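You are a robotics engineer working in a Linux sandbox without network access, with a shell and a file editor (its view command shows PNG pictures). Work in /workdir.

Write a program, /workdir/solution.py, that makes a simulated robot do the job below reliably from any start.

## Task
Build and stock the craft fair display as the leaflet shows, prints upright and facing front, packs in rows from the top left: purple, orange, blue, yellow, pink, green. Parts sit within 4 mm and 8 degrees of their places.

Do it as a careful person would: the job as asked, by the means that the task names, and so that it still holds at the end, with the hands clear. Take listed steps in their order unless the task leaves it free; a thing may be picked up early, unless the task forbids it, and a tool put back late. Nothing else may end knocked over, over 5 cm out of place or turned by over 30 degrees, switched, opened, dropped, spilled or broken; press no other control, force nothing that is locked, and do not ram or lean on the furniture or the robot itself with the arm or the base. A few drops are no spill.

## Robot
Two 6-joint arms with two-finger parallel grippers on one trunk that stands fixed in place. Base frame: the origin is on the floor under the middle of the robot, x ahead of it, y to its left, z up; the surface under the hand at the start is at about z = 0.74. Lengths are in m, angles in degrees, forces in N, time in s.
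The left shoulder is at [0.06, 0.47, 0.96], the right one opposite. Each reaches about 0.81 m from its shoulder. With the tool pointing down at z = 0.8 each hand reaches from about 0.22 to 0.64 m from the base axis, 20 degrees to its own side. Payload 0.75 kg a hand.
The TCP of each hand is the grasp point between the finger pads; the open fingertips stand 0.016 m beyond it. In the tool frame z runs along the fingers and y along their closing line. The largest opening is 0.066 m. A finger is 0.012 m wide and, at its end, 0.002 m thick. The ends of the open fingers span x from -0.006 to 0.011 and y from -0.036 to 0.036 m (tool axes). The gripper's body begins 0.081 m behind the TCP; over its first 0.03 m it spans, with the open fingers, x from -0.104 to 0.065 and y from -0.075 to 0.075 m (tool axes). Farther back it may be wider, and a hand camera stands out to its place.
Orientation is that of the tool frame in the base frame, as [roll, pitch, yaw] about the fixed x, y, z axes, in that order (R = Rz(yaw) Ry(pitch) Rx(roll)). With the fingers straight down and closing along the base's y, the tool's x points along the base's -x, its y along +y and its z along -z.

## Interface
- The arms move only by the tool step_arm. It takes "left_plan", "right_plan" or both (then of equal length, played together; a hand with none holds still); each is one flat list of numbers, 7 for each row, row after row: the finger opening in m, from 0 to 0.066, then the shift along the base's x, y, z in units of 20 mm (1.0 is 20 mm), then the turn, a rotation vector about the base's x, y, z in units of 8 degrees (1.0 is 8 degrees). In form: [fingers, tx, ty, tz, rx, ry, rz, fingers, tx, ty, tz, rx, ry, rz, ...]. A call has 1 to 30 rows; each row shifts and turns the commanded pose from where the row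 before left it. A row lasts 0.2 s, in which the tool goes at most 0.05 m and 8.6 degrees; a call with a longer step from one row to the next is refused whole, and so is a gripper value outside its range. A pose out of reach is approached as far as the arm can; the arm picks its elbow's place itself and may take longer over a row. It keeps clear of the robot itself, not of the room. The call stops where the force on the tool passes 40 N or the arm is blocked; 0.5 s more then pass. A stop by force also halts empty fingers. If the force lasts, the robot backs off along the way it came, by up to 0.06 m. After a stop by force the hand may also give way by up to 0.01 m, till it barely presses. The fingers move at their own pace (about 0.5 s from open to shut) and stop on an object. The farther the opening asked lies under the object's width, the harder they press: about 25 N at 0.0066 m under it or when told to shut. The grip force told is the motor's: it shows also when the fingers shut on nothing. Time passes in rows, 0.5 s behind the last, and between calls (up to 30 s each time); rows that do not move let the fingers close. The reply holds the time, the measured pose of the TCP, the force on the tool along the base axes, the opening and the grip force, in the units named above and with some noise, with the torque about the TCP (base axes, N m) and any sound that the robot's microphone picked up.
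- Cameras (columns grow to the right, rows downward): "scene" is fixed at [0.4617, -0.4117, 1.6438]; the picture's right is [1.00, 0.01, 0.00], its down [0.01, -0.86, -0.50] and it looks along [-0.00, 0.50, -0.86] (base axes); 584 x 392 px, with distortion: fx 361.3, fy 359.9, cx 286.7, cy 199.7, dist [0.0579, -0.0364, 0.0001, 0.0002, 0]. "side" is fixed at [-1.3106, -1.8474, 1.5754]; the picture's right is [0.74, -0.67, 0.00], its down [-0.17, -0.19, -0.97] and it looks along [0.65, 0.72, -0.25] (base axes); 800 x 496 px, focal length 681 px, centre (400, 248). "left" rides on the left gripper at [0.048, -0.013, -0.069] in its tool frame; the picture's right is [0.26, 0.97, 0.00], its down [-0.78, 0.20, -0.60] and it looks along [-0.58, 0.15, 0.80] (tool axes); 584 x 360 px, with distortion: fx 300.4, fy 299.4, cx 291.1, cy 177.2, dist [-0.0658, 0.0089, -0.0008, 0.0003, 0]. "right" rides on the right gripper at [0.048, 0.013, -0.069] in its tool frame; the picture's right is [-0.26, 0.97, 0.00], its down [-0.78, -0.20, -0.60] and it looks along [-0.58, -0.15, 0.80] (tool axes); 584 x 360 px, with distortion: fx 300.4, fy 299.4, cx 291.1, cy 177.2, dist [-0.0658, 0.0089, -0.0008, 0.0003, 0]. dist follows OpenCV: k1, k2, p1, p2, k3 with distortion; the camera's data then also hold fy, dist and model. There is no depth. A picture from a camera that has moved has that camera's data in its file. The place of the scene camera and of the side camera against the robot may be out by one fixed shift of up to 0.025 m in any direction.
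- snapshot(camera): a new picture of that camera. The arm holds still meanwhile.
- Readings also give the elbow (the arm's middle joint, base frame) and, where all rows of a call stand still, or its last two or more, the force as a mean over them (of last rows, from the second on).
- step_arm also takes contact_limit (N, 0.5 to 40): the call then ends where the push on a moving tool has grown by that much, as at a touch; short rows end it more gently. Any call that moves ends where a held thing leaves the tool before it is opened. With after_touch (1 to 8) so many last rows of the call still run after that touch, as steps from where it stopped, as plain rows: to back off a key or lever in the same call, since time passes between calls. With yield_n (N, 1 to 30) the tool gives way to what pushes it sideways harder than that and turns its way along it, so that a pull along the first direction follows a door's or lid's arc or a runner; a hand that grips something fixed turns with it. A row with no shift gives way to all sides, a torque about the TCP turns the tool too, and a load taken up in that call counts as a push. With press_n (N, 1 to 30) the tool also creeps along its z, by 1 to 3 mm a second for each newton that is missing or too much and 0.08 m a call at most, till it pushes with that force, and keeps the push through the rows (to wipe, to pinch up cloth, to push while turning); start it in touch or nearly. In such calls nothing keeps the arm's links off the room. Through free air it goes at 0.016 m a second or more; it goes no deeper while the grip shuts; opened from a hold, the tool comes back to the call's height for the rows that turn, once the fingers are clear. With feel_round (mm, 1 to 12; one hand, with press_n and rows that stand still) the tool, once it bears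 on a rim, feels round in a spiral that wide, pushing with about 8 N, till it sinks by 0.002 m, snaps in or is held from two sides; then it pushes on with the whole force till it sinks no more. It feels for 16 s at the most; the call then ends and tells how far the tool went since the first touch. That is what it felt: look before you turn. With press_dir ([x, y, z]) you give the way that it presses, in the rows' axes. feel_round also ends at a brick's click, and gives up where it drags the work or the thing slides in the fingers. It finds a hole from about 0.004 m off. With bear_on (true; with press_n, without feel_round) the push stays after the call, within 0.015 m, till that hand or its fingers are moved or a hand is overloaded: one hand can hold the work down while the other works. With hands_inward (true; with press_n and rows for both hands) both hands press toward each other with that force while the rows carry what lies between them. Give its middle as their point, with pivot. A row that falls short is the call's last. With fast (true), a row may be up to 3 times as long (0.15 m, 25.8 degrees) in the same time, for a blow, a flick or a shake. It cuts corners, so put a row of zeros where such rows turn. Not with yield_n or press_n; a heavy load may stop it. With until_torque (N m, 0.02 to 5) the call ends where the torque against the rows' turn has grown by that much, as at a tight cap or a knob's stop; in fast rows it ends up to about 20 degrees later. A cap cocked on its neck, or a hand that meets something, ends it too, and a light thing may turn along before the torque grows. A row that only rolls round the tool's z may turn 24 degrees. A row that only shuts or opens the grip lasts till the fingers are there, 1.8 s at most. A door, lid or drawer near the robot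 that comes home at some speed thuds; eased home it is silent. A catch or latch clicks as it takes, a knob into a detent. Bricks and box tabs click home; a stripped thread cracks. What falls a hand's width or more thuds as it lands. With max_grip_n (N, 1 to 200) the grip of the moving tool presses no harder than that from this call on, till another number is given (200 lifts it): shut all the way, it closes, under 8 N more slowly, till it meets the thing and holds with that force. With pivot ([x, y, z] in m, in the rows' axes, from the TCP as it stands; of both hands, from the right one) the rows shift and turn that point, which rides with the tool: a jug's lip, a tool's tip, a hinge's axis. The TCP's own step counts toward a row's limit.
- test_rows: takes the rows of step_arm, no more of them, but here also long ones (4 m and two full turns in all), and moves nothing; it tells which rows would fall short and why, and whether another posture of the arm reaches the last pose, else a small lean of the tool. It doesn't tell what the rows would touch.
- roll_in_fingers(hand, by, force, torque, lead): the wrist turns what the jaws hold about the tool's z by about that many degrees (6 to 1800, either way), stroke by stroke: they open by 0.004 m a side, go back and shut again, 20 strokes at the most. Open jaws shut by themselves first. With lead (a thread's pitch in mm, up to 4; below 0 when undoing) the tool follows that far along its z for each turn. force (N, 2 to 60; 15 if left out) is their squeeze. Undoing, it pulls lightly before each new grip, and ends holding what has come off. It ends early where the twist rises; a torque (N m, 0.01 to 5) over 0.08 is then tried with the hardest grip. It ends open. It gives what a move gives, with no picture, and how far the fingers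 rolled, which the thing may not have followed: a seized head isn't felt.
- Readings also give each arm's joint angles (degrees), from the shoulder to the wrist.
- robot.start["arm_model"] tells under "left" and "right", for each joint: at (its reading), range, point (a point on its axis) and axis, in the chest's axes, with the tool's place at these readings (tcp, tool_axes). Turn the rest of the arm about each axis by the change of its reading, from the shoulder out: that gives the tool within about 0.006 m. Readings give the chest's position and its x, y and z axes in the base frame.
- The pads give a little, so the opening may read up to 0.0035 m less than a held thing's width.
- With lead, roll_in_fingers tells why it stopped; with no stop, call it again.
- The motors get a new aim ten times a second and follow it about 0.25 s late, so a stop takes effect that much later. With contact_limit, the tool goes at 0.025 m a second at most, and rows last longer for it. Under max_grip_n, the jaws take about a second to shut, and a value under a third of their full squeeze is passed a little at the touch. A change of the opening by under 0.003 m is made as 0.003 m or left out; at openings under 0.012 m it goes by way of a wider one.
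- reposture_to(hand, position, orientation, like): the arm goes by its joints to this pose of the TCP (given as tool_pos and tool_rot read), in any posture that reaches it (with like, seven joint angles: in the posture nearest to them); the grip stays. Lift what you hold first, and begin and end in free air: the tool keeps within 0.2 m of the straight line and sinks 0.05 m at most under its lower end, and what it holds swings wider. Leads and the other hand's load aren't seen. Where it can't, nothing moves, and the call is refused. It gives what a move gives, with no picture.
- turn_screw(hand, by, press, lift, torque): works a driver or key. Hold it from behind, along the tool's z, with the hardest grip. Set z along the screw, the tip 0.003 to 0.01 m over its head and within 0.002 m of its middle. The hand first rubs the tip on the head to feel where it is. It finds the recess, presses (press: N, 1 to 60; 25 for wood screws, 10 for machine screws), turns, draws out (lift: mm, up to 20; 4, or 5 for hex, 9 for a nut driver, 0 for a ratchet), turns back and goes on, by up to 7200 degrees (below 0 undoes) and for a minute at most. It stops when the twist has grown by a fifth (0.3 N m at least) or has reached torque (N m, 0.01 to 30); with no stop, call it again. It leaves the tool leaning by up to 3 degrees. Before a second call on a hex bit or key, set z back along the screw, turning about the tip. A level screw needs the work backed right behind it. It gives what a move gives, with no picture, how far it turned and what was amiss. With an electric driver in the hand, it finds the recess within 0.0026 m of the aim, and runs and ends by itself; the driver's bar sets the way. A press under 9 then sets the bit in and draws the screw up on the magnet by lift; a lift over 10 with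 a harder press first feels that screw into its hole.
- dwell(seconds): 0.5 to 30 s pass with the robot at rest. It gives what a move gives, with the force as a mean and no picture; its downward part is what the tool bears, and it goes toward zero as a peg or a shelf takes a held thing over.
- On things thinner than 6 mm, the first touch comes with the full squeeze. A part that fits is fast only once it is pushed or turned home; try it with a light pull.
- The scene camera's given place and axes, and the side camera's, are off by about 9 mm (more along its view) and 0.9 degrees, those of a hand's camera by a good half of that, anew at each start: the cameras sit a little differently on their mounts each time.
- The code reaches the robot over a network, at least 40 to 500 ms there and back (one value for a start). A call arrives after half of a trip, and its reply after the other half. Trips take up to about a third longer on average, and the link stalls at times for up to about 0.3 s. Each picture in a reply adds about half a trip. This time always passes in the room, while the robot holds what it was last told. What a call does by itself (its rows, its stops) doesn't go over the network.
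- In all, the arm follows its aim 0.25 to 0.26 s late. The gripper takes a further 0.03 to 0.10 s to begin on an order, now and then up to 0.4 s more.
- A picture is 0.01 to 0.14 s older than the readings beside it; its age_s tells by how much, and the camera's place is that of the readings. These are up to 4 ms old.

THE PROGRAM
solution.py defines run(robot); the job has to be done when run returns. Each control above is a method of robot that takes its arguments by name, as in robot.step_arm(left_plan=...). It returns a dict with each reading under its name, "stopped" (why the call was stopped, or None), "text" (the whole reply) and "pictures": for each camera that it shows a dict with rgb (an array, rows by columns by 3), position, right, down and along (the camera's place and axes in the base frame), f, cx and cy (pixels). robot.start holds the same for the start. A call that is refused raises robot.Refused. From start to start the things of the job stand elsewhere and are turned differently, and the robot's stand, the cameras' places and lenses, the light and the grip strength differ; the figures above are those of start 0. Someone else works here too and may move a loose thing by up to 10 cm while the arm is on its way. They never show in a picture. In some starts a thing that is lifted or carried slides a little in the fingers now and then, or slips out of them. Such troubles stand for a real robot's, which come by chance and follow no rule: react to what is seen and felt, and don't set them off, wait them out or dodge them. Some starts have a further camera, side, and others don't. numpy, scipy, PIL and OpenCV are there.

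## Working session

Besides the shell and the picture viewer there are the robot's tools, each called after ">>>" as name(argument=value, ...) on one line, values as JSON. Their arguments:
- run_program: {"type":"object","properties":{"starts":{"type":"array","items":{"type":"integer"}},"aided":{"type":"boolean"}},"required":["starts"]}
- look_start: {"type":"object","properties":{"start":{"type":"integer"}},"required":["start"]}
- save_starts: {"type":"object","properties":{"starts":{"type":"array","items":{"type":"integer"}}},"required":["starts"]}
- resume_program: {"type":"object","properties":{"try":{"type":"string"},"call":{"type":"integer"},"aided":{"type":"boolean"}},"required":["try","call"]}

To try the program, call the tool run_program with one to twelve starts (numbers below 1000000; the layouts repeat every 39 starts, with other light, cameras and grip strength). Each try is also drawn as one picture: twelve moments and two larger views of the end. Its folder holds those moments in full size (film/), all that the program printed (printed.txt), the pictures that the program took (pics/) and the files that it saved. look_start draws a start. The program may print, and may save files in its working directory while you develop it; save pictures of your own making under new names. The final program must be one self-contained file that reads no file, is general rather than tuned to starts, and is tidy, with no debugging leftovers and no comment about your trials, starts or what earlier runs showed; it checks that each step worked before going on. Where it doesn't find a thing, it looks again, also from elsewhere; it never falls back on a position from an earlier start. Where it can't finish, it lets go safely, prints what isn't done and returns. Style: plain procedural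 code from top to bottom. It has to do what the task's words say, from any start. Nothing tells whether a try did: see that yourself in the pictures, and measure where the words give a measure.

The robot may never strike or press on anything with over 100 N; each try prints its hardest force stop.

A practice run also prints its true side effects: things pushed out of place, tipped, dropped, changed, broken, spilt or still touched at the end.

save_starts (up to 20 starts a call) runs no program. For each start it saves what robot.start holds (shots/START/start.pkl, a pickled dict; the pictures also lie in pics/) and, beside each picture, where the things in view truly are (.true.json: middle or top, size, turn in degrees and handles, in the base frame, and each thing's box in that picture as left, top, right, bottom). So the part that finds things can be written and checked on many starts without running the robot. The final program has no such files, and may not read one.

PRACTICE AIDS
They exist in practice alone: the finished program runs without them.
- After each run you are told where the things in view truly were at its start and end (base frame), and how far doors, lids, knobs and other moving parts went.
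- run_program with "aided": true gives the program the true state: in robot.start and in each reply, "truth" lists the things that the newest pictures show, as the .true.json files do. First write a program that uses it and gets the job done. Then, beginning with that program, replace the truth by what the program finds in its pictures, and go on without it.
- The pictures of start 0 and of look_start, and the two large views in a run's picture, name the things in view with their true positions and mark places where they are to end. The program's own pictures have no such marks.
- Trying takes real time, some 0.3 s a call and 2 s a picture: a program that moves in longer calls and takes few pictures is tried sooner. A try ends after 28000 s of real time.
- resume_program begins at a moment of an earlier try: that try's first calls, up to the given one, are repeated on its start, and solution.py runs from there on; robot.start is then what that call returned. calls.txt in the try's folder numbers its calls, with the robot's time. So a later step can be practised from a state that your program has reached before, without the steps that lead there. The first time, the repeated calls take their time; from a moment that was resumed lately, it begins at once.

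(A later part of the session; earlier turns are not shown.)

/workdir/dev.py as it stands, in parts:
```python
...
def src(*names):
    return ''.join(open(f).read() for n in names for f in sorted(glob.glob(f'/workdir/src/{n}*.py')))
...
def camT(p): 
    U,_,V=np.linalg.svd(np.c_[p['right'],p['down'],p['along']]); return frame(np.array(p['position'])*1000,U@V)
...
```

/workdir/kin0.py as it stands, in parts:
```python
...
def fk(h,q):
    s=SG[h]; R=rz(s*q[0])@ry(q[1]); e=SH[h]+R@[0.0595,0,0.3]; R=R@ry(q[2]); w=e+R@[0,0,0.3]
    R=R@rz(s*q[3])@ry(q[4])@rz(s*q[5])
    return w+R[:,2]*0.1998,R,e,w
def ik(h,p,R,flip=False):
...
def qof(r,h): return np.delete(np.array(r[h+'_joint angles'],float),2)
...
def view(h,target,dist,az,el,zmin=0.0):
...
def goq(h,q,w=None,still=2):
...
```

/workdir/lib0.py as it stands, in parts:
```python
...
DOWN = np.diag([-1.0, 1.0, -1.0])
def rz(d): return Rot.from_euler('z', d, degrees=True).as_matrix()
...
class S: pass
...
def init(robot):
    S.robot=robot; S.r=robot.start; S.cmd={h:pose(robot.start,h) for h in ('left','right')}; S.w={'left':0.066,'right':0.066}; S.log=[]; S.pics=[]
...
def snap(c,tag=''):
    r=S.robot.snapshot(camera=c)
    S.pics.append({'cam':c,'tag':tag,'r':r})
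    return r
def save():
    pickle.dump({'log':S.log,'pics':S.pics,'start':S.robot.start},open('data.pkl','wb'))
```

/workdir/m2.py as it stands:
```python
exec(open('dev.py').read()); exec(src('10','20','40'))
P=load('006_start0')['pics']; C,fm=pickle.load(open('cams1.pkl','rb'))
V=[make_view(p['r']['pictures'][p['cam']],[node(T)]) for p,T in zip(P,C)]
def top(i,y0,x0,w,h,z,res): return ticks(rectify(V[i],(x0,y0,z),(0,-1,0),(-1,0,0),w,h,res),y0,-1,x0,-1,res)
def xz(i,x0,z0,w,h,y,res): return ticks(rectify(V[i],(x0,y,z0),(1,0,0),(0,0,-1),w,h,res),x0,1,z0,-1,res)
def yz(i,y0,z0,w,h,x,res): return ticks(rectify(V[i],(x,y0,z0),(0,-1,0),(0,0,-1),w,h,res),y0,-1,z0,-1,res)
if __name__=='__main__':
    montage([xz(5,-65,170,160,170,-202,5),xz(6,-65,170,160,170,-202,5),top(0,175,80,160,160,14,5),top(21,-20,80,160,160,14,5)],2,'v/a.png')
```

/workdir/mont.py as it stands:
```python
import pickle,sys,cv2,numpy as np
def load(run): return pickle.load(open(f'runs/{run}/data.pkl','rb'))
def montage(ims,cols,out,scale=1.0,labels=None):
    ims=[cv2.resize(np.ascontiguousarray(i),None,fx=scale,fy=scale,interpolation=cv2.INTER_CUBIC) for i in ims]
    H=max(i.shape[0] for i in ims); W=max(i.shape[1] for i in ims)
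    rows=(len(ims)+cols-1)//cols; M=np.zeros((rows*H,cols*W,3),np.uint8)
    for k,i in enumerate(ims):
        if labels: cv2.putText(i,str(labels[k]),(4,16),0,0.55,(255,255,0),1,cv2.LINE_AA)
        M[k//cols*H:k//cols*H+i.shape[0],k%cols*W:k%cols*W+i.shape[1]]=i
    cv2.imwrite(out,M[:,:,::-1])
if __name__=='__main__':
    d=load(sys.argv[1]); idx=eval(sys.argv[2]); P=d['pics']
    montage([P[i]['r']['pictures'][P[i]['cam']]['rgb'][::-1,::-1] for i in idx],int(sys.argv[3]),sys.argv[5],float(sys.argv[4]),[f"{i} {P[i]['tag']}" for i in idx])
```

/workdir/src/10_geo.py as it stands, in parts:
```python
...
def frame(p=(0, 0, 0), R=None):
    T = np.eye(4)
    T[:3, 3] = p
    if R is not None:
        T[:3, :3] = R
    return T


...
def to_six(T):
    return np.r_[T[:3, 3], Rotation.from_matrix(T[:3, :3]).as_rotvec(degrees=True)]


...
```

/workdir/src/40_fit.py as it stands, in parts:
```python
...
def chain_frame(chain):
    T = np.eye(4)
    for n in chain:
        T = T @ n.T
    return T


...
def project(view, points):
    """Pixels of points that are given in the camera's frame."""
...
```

View /workdir/v/a.png

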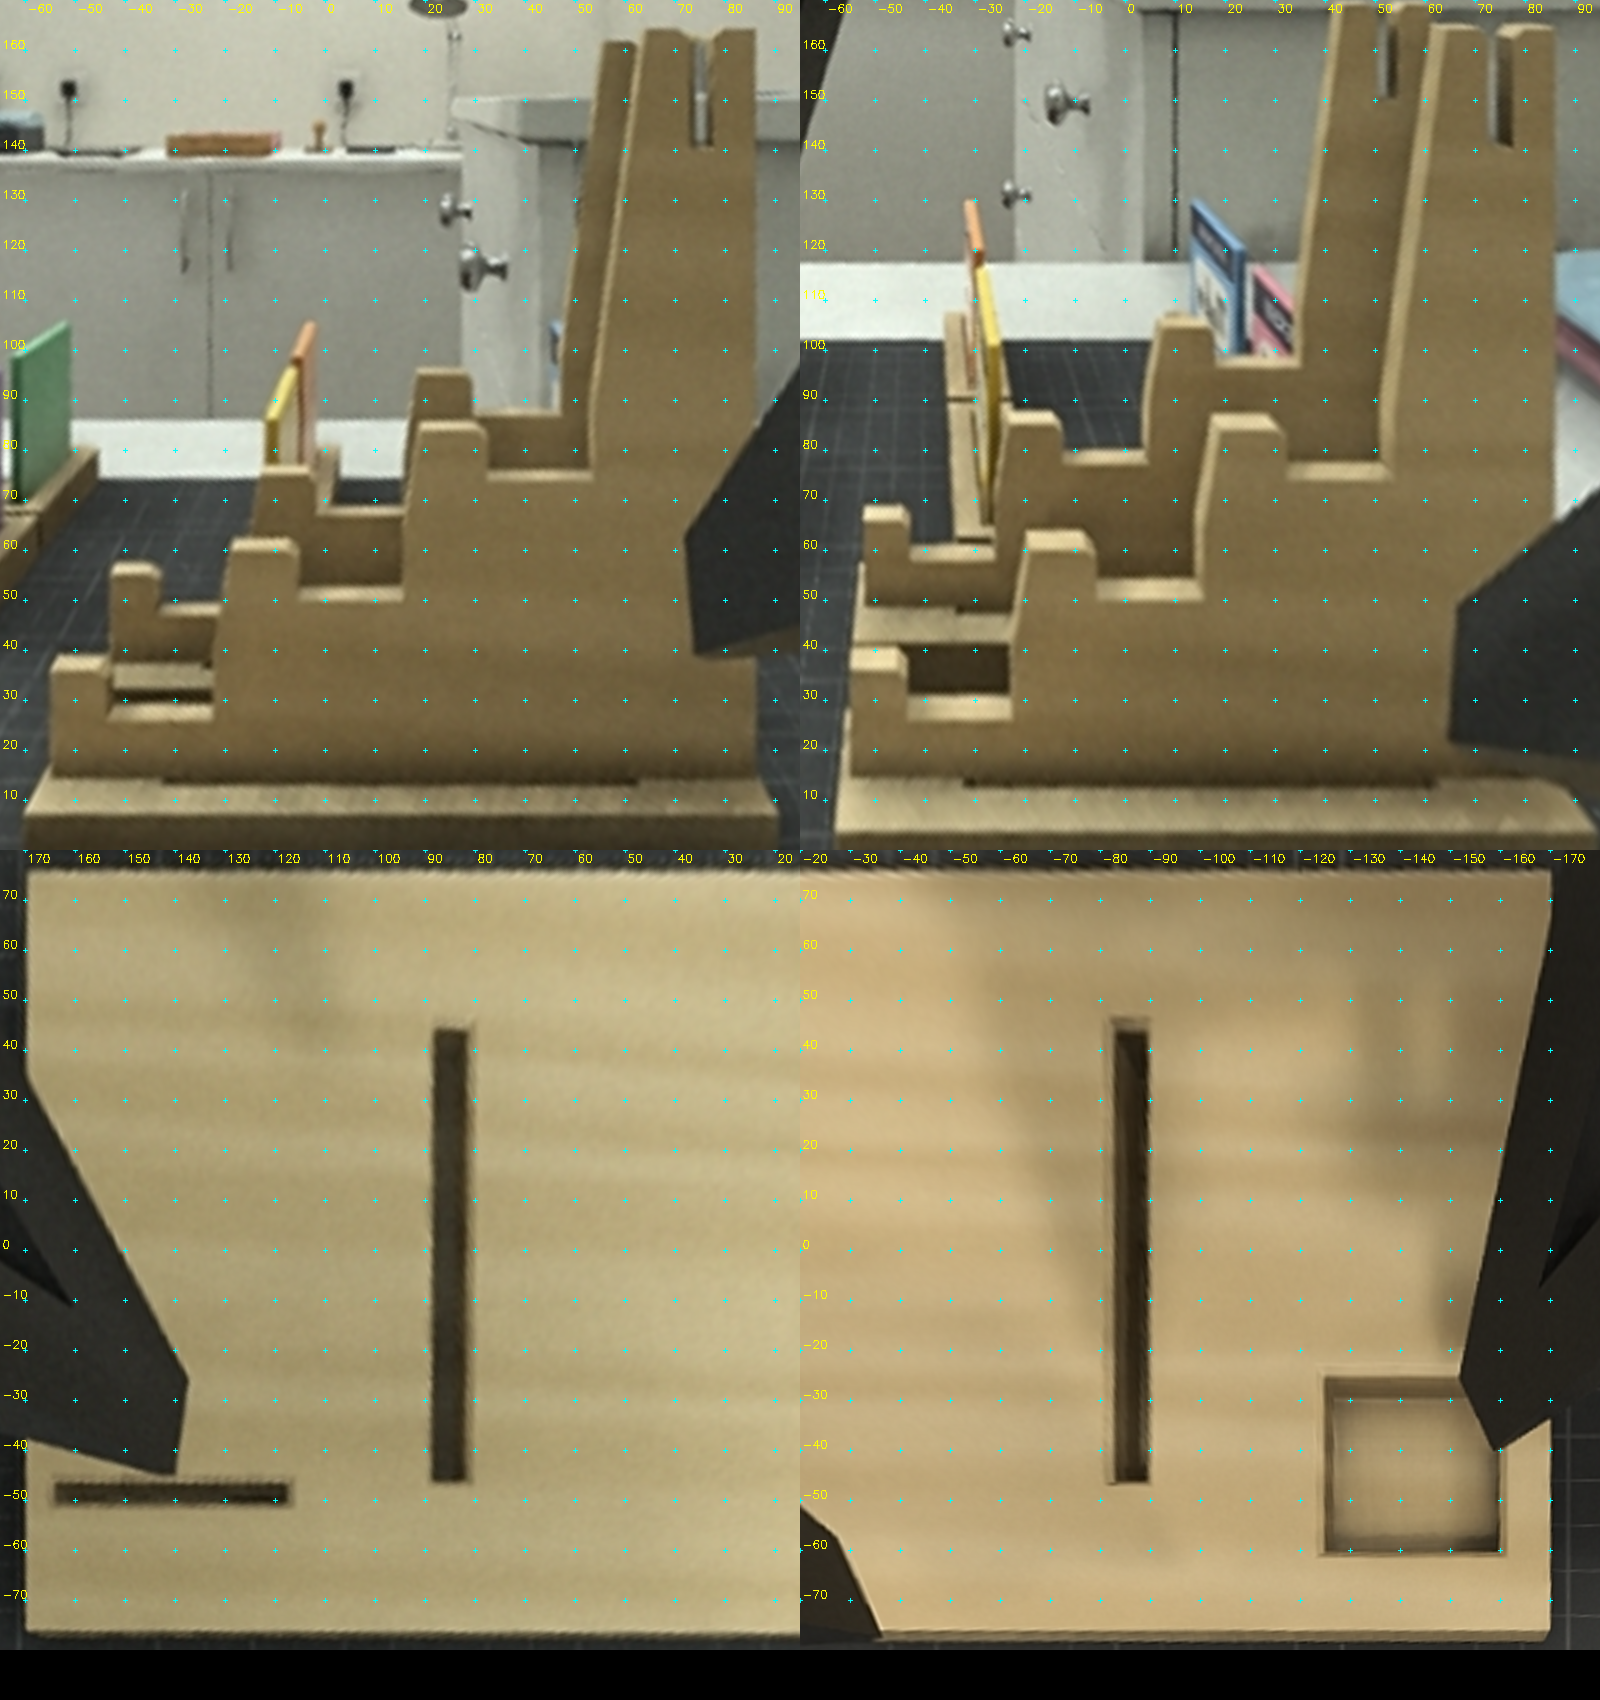

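```bash
cd /workdir; python3 - <<'E'
exec(open('m2.py').read().replace("__name__=='__main__'","0"))
a=top(9,430,-45,240,30,22,6.5); b=yz(10,430,27,240,30,-70,6.5); c=yz(12,430,70,240,72,83,6.5)
d=top(28,-185,100,250,235,15,3.6); e=top(15,170,-110,80,40,15,8); f=yz(16,170,70,80,72,-131.5,4); g=top(25,-185,-30,90,35,15,7)
M=np.zeros((1710,1560,3),np.uint8); y=0
for i in (a,b,c): M[y:y+i.shape[0],:i.shape[1]]=i; y+=i.shape[0]
M[y:y+d.shape[0],:d.shape[1]]=d; 
for i in (e,f): M[y:y+i.shape[0],910:910+i.shape[1]]=i; y+=i.shape[0]
cv2.imwrite('v/a.png',M[:,:,::-1])
# mat mosaic
st=[]
for i in range(31):
    if i in (4,12,17,5,7): continue
    v=V[i]; res=2
    a,b=np.meshgrid(np.arange(880*res)/res,np.arange(330*res)/res); Pw=np.stack([135-b,440-a,0*a],-1)
    pc=put(inv(chain_frame(v.chain)),Pw); px=project(v,pc).astype(np.float32)
    g=v.rgb.mean(2); hp=g-cv2.medianBlur(g.astype(np.uint8),7); ok=(cv2.medianBlur(g.astype(np.uint8),7)<90)&(fm[P[i]['cam']]==0)
    ok=cv2.erode(ok.astype(np.uint8),np.ones((7,7)))
    w=cv2.remap(ok.astype(np.float32),px[...,0],px[...,1],cv2.INTER_NEAREST)*(pc[...,2]>10)*(np.abs(pc[...,0]/pc[...,2])<1.1)*(200/np.maximum(np.linalg.norm(pc,axis=-1),10))**6
    st.append((cv2.remap(hp,px[...,0],px[...,1],cv2.INTER_LINEAR)*w,w))
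m=sum(a for a,b in st)/(sum(b for a,b in st)+1e-9)
cv2.imwrite('v/b.png',np.clip(m*14+30,0,255).astype(np.uint8))
from scipy.signal import find_peaks
for nm,pr,o in (('y',np.median(m[30:-30],0),440),('x',np.median(m[:,30:-30],1),135)):
    pk,_=find_peaks(pr,height=0.8,distance=3); print(nm,[(float(o-k/2),round(float(pr[k]),1)) for k in pk])
E
```

```text
y [(424.5, 11.1), (415.5, 5.2), (405.0, 13.4), (395.0, 4.4), (374.5, 3.0), (365.0, 8.7), (355.0, 6.1), (325.0, 4.8), (315.0, 6.2), (304.5, 1.8), (285.0, 2.1), (275.0, 5.7), (264.5, 2.3), (245.0, 1.3), (235.0, 6.8), (225.0, 9.3), (195.0, 6.5), (184.5, 8.5), (174.5, 8.2), (74.0, 0.8), (-76.0, 1.7), (-155.0, 1.9), (-165.0, 2.2), (-169.0, 1.2), (-175.5, 11.5), (-195.0, 2.4), (-205.5, 1.9), (-210.5, 0.9), (-215.5, 2.2), (-226.0, 4.2), (-235.0, 1.8), (-241.5, 1.5), (-245.0, 2.2), (-255.5, 1.4), (-272.5, 2.0), (-275.5, 3.0), (-282.0, 2.0), (-285.0, 3.8), (-292.5, 1.6), (-295.5, 4.2), (-303.0, 1.0), (-305.5, 1.4), (-323.0, 1.0), (-324.5, 2.4), (-334.5, 5.0), (-345.0, 3.4), (-364.5, 1.6), (-375.0, 8.2), (-385.0, 6.4), (-415.0, 8.3), (-425.5, 18.1)]
x [(120.0, 10.0), (110.0, 4.5), (100.0, 2.5), (90.0, 2.3), (50.0, 0.9), (40.0, 1.0), (30.0, 1.0), (20.0, 1.9), (10.0, 1.3), (-40.5, 1.1), (-80.5, 11.5), (-90.0, 8.4), (-100.0, 8.9), (-110.0, 8.3), (-120.0, 6.9), (-130.0, 14.5), (-140.0, 8.5), (-150.0, 8.2), (-160.0, 7.4), (-170.0, 6.6), (-180.5, 16.6)]
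```

View /workdir/v/a.png

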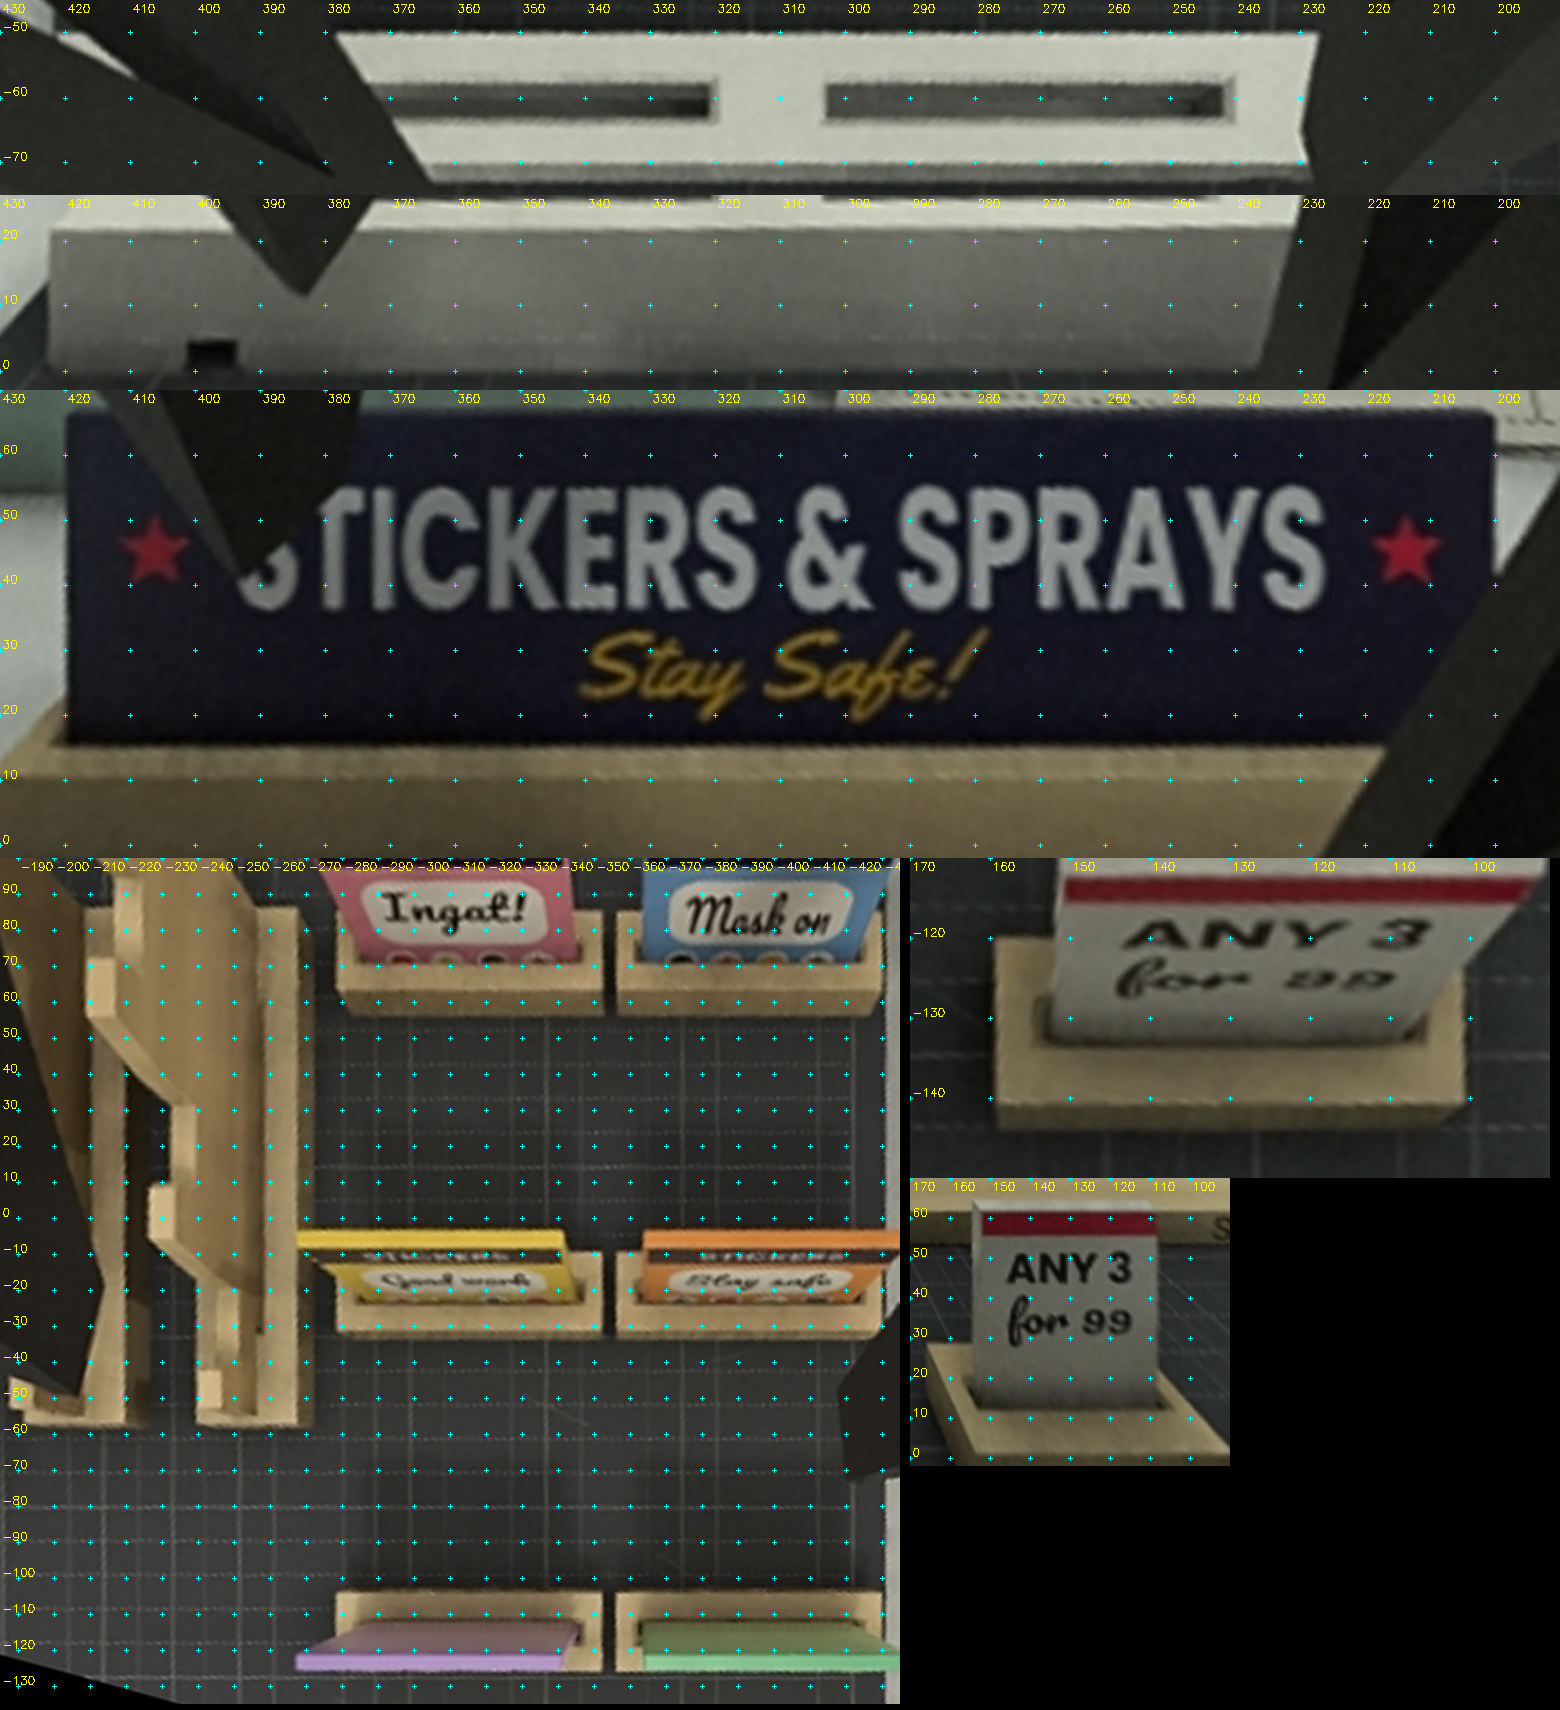

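View /workdir/v/b.png

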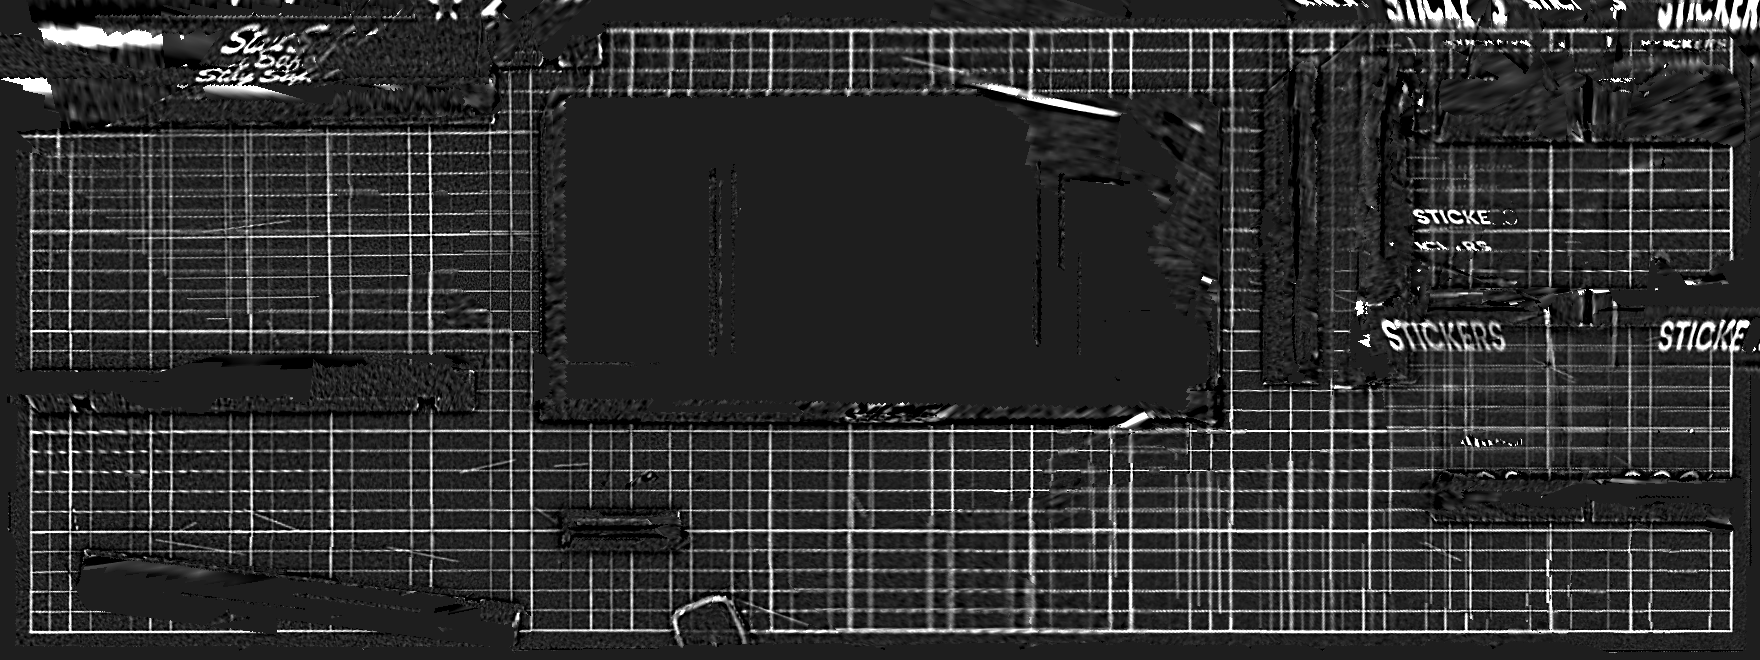

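```bash
cd /workdir; sed -i 's/^    print(h,.goq.*$/    pass/' kin0.py; cat > e4.py <<'E'
def run(robot):
    init(robot)
    goq('right',np.array([0,-30,100,0,90,0.]))
    q=view('left',(0.49,0.13,0.762),0.125,-30,80,0.775)
    goq('left',q-[0,20,0,0,0,0]); goq('left',q)
    for w in (0.066,0.05,0.034,0.018,0.0):
        goq('left',qof(S.r,'left'),w=w,still=5); snap('left','w%g'%w)
    goq('left',q-[0,25,0,0,0,0],w=0.066)
    goq('left',np.array([0,-30,100,0,90,0.]))
    q=view('right',(0.49,0.06,0.762),0.125,30,60,0.775)
    goq('right',q-[0,25,0,0,0,0]); goq('right',q)
    for w in (0.066,0.05,0.034,0.018,0.0):
        goq('right',qof(S.r,'right'),w=w,still=5); snap('right','w%g'%w)
    goq('right',q-[0,30,0,0,0,0],w=0.066)
    q=view('right',(0.42,0.08,1.08),0.26,70,5,0.95); print(q)
    goq('right',q)
    for yaw,w in ((-20,0.066),(-20,0.02),(70,0.066),(25,0.03),(-110,0.03),(-65,0.066)):
        goq('left',ik('left',(0.42,0.08,1.02),rz(yaw)@DOWN),w=w,still=5); snap('right','g%d'%yaw)
    save()
E
cat lib0.py kin0.py e4.py > solution.py; python3 - <<'E'
exec(open('/workdir/solution.py').read())
for q,h in ((view('left',(0.49,0.13,0.762),0.125,-30,80,0.765),'left'),(view('right',(0.49,0.06,0.762),0.125,30,60,0.765),'right'),(view('right',(0.42,0.08,1.08),0.26,70,5,0.95),'right')):
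    print(q, None if q is None else fk(h,q)[0])
for yaw in (-20,70,25,-110,-65): print(ik('left',(0.42,0.08,1.02),rz(yaw)@DOWN))
E
```

```text
[28.6645 60.8354 45.1201 27.7023 89.4755 28.8856] [0.4827 0.1331 0.8012]
None None
[ 52.7186  -4.7888 104.2293  -3.5423  27.7575 -44.1914] [ 0.361  -0.0841  1.0941]
[ 47.2906  40.0849  36.6993  -0.     103.2158  27.2906]
[ 47.2906  40.0849  36.6993  -0.     103.2158 117.2906]
[ 47.2906  40.0849  36.6993  -0.     103.2158  72.2906]
[ 47.2906  40.0849  36.6993  -0.     103.2158 -62.7094]
[ 47.2906  40.0849  36.6993  -0.     103.2158 -17.7094]
```

```bash
cd /workdir; sed -i "s/view('left',(0.49,0.13,0.762),0.125,-30,80,0.775)/view('left',(0.49,0.13,0.762),0.13,-30,70,0.765)/; s/view('right',(0.49,0.06,0.762),0.125,30,60,0.775)/view('right',(0.48,0.03,0.762),0.135,40,50,0.765)/" e4.py; cat lib0.py kin0.py e4.py > solution.py; python3 - <<'E'
exec(open('/workdir/solution.py').read())
for q,h in ((view('left',(0.49,0.13,0.762),0.13,-30,70,0.765),'left'),(view('right',(0.48,0.03,0.762),0.135,40,50,0.765),'right')):
    print(q, None if q is None else fk(h,q)[0])
E
```

```text
[28.3228 49.7701 65.8372 30.3339 71.7591 20.2031] [0.4755 0.1372 0.8039]
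[45.6514 63.5834 36.0109 16.0987 72.901   8.7237] [0.4543 0.0092 0.7995]
```

>>> run_program(starts=[0])

```text
start 0: the program ran to its end; ended at 87 s after 43 calls; force stops 0; side effects: none; picture: runs/007_start0/film.png
truly, at the start (base frame, m): stepped side middle [0.511, -0.099, 0.831], turned -90.0 degrees; stepped side middle [0.511, -0.147, 0.831], turned -90.0 degrees; slotted shelf middle [0.332, 0.396, 0.759], turned -97.0 degrees; slotted shelf middle [0.435, 0.418, 0.759], turned -90.0 degrees; slotted shelf middle [0.607, 0.356, 0.759], turned 90.0 degrees; navy sign middle [0.58, 0.416, 0.782], turned -90.0 degrees; pink sticker pack middle [0.57, -0.209, 0.781], turned -90.0 degrees; green sticker pack middle [0.38, -0.287, 0.781], turned -90.0 degrees; blue sticker pack middle [0.57, -0.287, 0.781], turned -90.0 degrees; yellow sticker pack middle [0.475, -0.209, 0.781], turned -90.0 degrees; purple sticker pack middle [0.38, -0.209, 0.781], turned -90.0 degrees; orange sticker pack middle [0.475, -0.287, 0.781], turned -90.0 degrees; price tag middle [0.365, 0.236, 0.78], turned -90.0 degrees; purple tester spray middle [0.307, 0.189, 0.799], turned -157.0 degrees; display base middle [0.495, 0.106, 0.755], turned -90.0 degrees; display board middle [0.465, 0.106, 0.752], turned -90.0 degrees
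truly, at the end (base frame, m): stepped side middle [0.511, -0.099, 0.831], turned -90.0 degrees; stepped side middle [0.511, -0.147, 0.831], turned -90.0 degrees; slotted shelf middle [0.332, 0.396, 0.759], turned -97.0 degrees; slotted shelf middle [0.435, 0.418, 0.759], turned -90.0 degrees; slotted shelf middle [0.607, 0.356, 0.759], turned 90.0 degrees; navy sign middle [0.58, 0.416, 0.782], turned -90.0 degrees; pink sticker pack middle [0.57, -0.209, 0.781], turned -90.0 degrees; green sticker pack middle [0.38, -0.287, 0.781], turned -90.0 degrees; blue sticker pack middle [0.57, -0.287, 0.781], turned -90.0 degrees; yellow sticker pack middle [0.475, -0.209, 0.781], turned -90.0 degrees; purple sticker pack middle [0.38, -0.209, 0.781], turned -90.0 degrees; orange sticker pack middle [0.475, -0.287, 0.781], turned -90.0 degrees; price tag middle [0.365, 0.236, 0.78], turned -90.0 degrees; purple tester spray middle [0.307, 0.189, 0.799], turned -157.0 degrees; display base middle [0.495, 0.106, 0.755], turned -90.0 degrees; display board middle [0.465, 0.106, 0.752], turned -90.0 degrees
[ 52.7186  -4.7888 104.2293  -3.5423  27.7575 -44.1914]
```

```bash
cd /workdir; python3 - <<'E'
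from mont import *
P=load('007_start0')['pics']
print([(p['tag'],p['r'].get(p['cam']+'_width')) for p in P]); print(list(P[0]['r'].keys()))
g=lambda i:(255*(P[i]['r']['pictures'][P[i]['cam']]['rgb'][::-1,::-1]/255.)**0.55).astype(np.uint8)
montage([g(i) for i in (0,2,3,4,5,9)],3,'v/a.png',1,[P[i]['tag'] for i in (0,2,3,4,5,9)])
montage([g(i)[20:330,170:430] for i in range(10,16)],3,'v/b.png',2,[P[i]['tag'] for i in range(10,16)])
E
```

```text
[('w0.066', None), ('w0.05', None), ('w0.034', None), ('w0.018', None), ('w0', None), ('w0.066', None), ('w0.05', None), ('w0.034', None), ('w0.018', None), ('w0', None), ('g-20', None), ('g-20', None), ('g70', None), ('g25', None), ('g-110', None), ('g-65', None)]
['stopped', 'text', 'taken', 'pictures']
```

View /workdir/v/a.png

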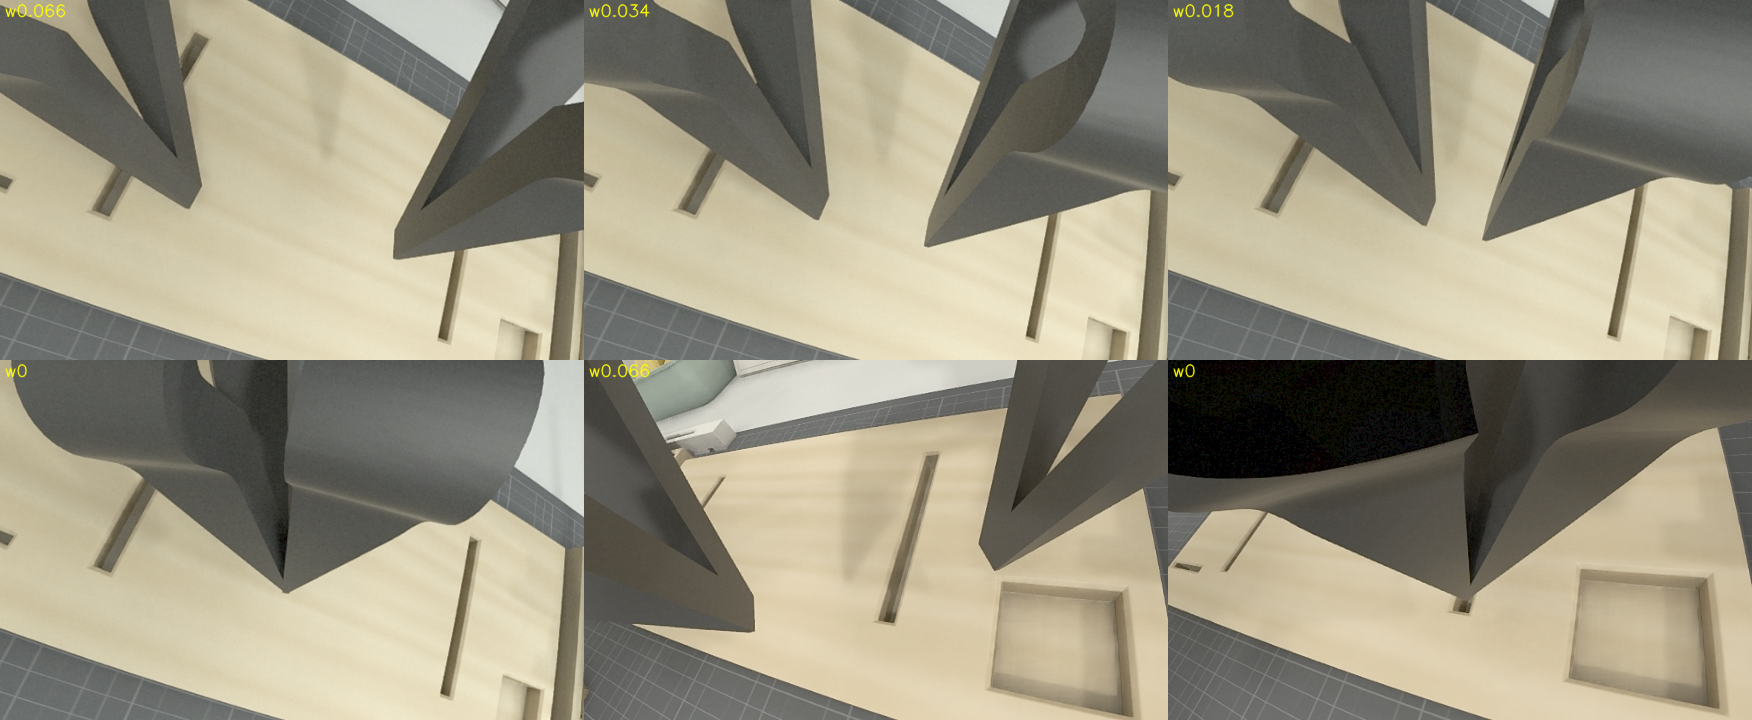

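View /workdir/v/b.png

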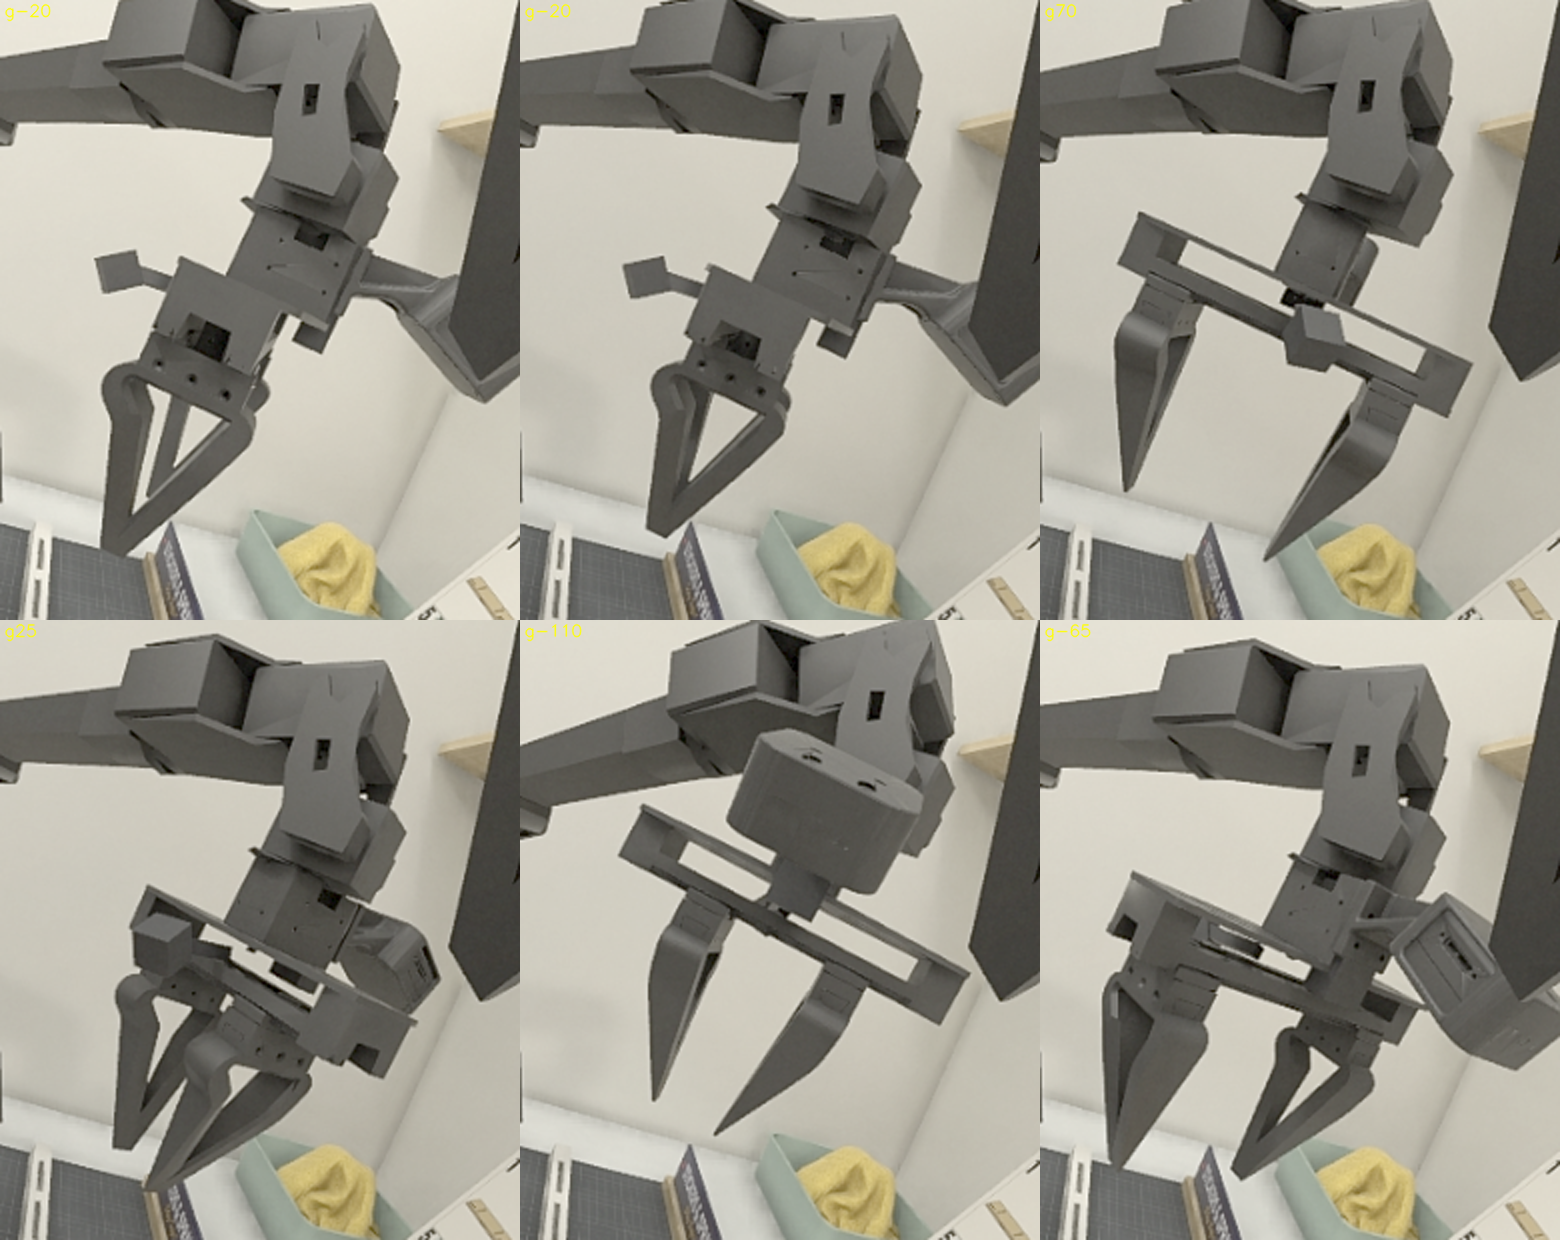

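```bash
cd /workdir; cat > m3.py <<'E'
exec(open('dev.py').read()); exec(src('10','20','40'))
from scipy.optimize import least_squares
def given_mount(d,h):
    m=d['arm_model'][h]; U,_,V=np.linalg.svd(np.array(m['tool_axes']).T)
    T=frame(np.array(m['tcp'])*1000+[0,0,960],U@V); return inv(T)@camT(d['pictures'][h])
if __name__=='__main__':
  M={h:[] for h in('left','right')}
  for s in range(39):
    d=pickle.load(open(f'shots/{s}/start.pkl','rb'))
    for h in M: M[h].append(to_six(given_mount(d,h)))
    if s<6: print(s,[(round(d['pictures'][h]['f']),d['pictures'][h]['cx'],d['pictures'][h]['cy'],d['pictures'][h]['dist'][0],d['pictures'][h]['rgb'].shape) for h in M],d['pictures']['scene']['rgb'].shape)
  for h in M: print(h,np.mean(M[h],0),np.std(M[h],0)); print(np.array(M[h][:4]))
  montage([pickle.load(open(f'shots/{s}/start.pkl','rb'))['pictures']['left']['rgb'][::-1,::-1] for s in range(1,13)],4,'v/a.png',0.7,range(1,13))
E
python3 m3.py
```

```text
0 [(300, 291.1, 177.2, np.float64(-0.0658), (360, 584, 3)), (300, 291.1, 177.2, np.float64(-0.0658), (360, 584, 3))] (392, 584, 3)
1 [(300, 291.1, 177.2, np.float64(-0.0658), (360, 584, 3)), (300, 291.1, 177.2, np.float64(-0.0658), (360, 584, 3))] (392, 584, 3)
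2 [(300, 291.1, 177.2, np.float64(-0.0658), (360, 584, 3)), (300, 291.1, 177.2, np.float64(-0.0658), (360, 584, 3))] (392, 584, 3)
3 [(300, 291.1, 177.2, np.float64(-0.0658), (360, 584, 3)), (300, 291.1, 177.2, np.float64(-0.0658), (360, 584, 3))] (392, 584, 3)
4 [(300, 291.1, 177.2, np.float64(-0.0658), (360, 584, 3)), (300, 291.1, 177.2, np.float64(-0.0658), (360, 584, 3))] (392, 584, 3)
5 [(300, 291.1, 177.2, np.float64(-0.0658), (360, 584, 3)), (300, 291.1, 177.2, np.float64(-0.0658), (360, 584, 3))] (392, 584, 3)
left [ 47.82 -12.71 -69.54 -31.16 -23.97  72.44] [0.26 0.16 0.21 0.06 0.06 0.05]
[[ 47.83 -12.85 -69.57 -31.13 -23.95  72.48]
 [ 47.78 -12.8  -69.49 -31.1  -23.91  72.44]
 [ 47.62 -12.73 -69.66 -31.18 -23.95  72.42]
 [ 47.63 -12.64 -69.45 -31.23 -23.93  72.44]]
right [ 47.92  12.8  -69.62 -25.68 -33.36 100.79] [0.46 0.37 0.11 0.06 0.06 0.05]
[[ 48.27  13.15 -69.63 -25.62 -33.32 100.86]
 [ 48.08  13.23 -69.7  -25.59 -33.31 100.81]
 [ 48.44  12.32 -69.71 -25.68 -33.31 100.77]
 [ 48.36  13.   -69.68 -25.73 -33.31 100.81]]
```

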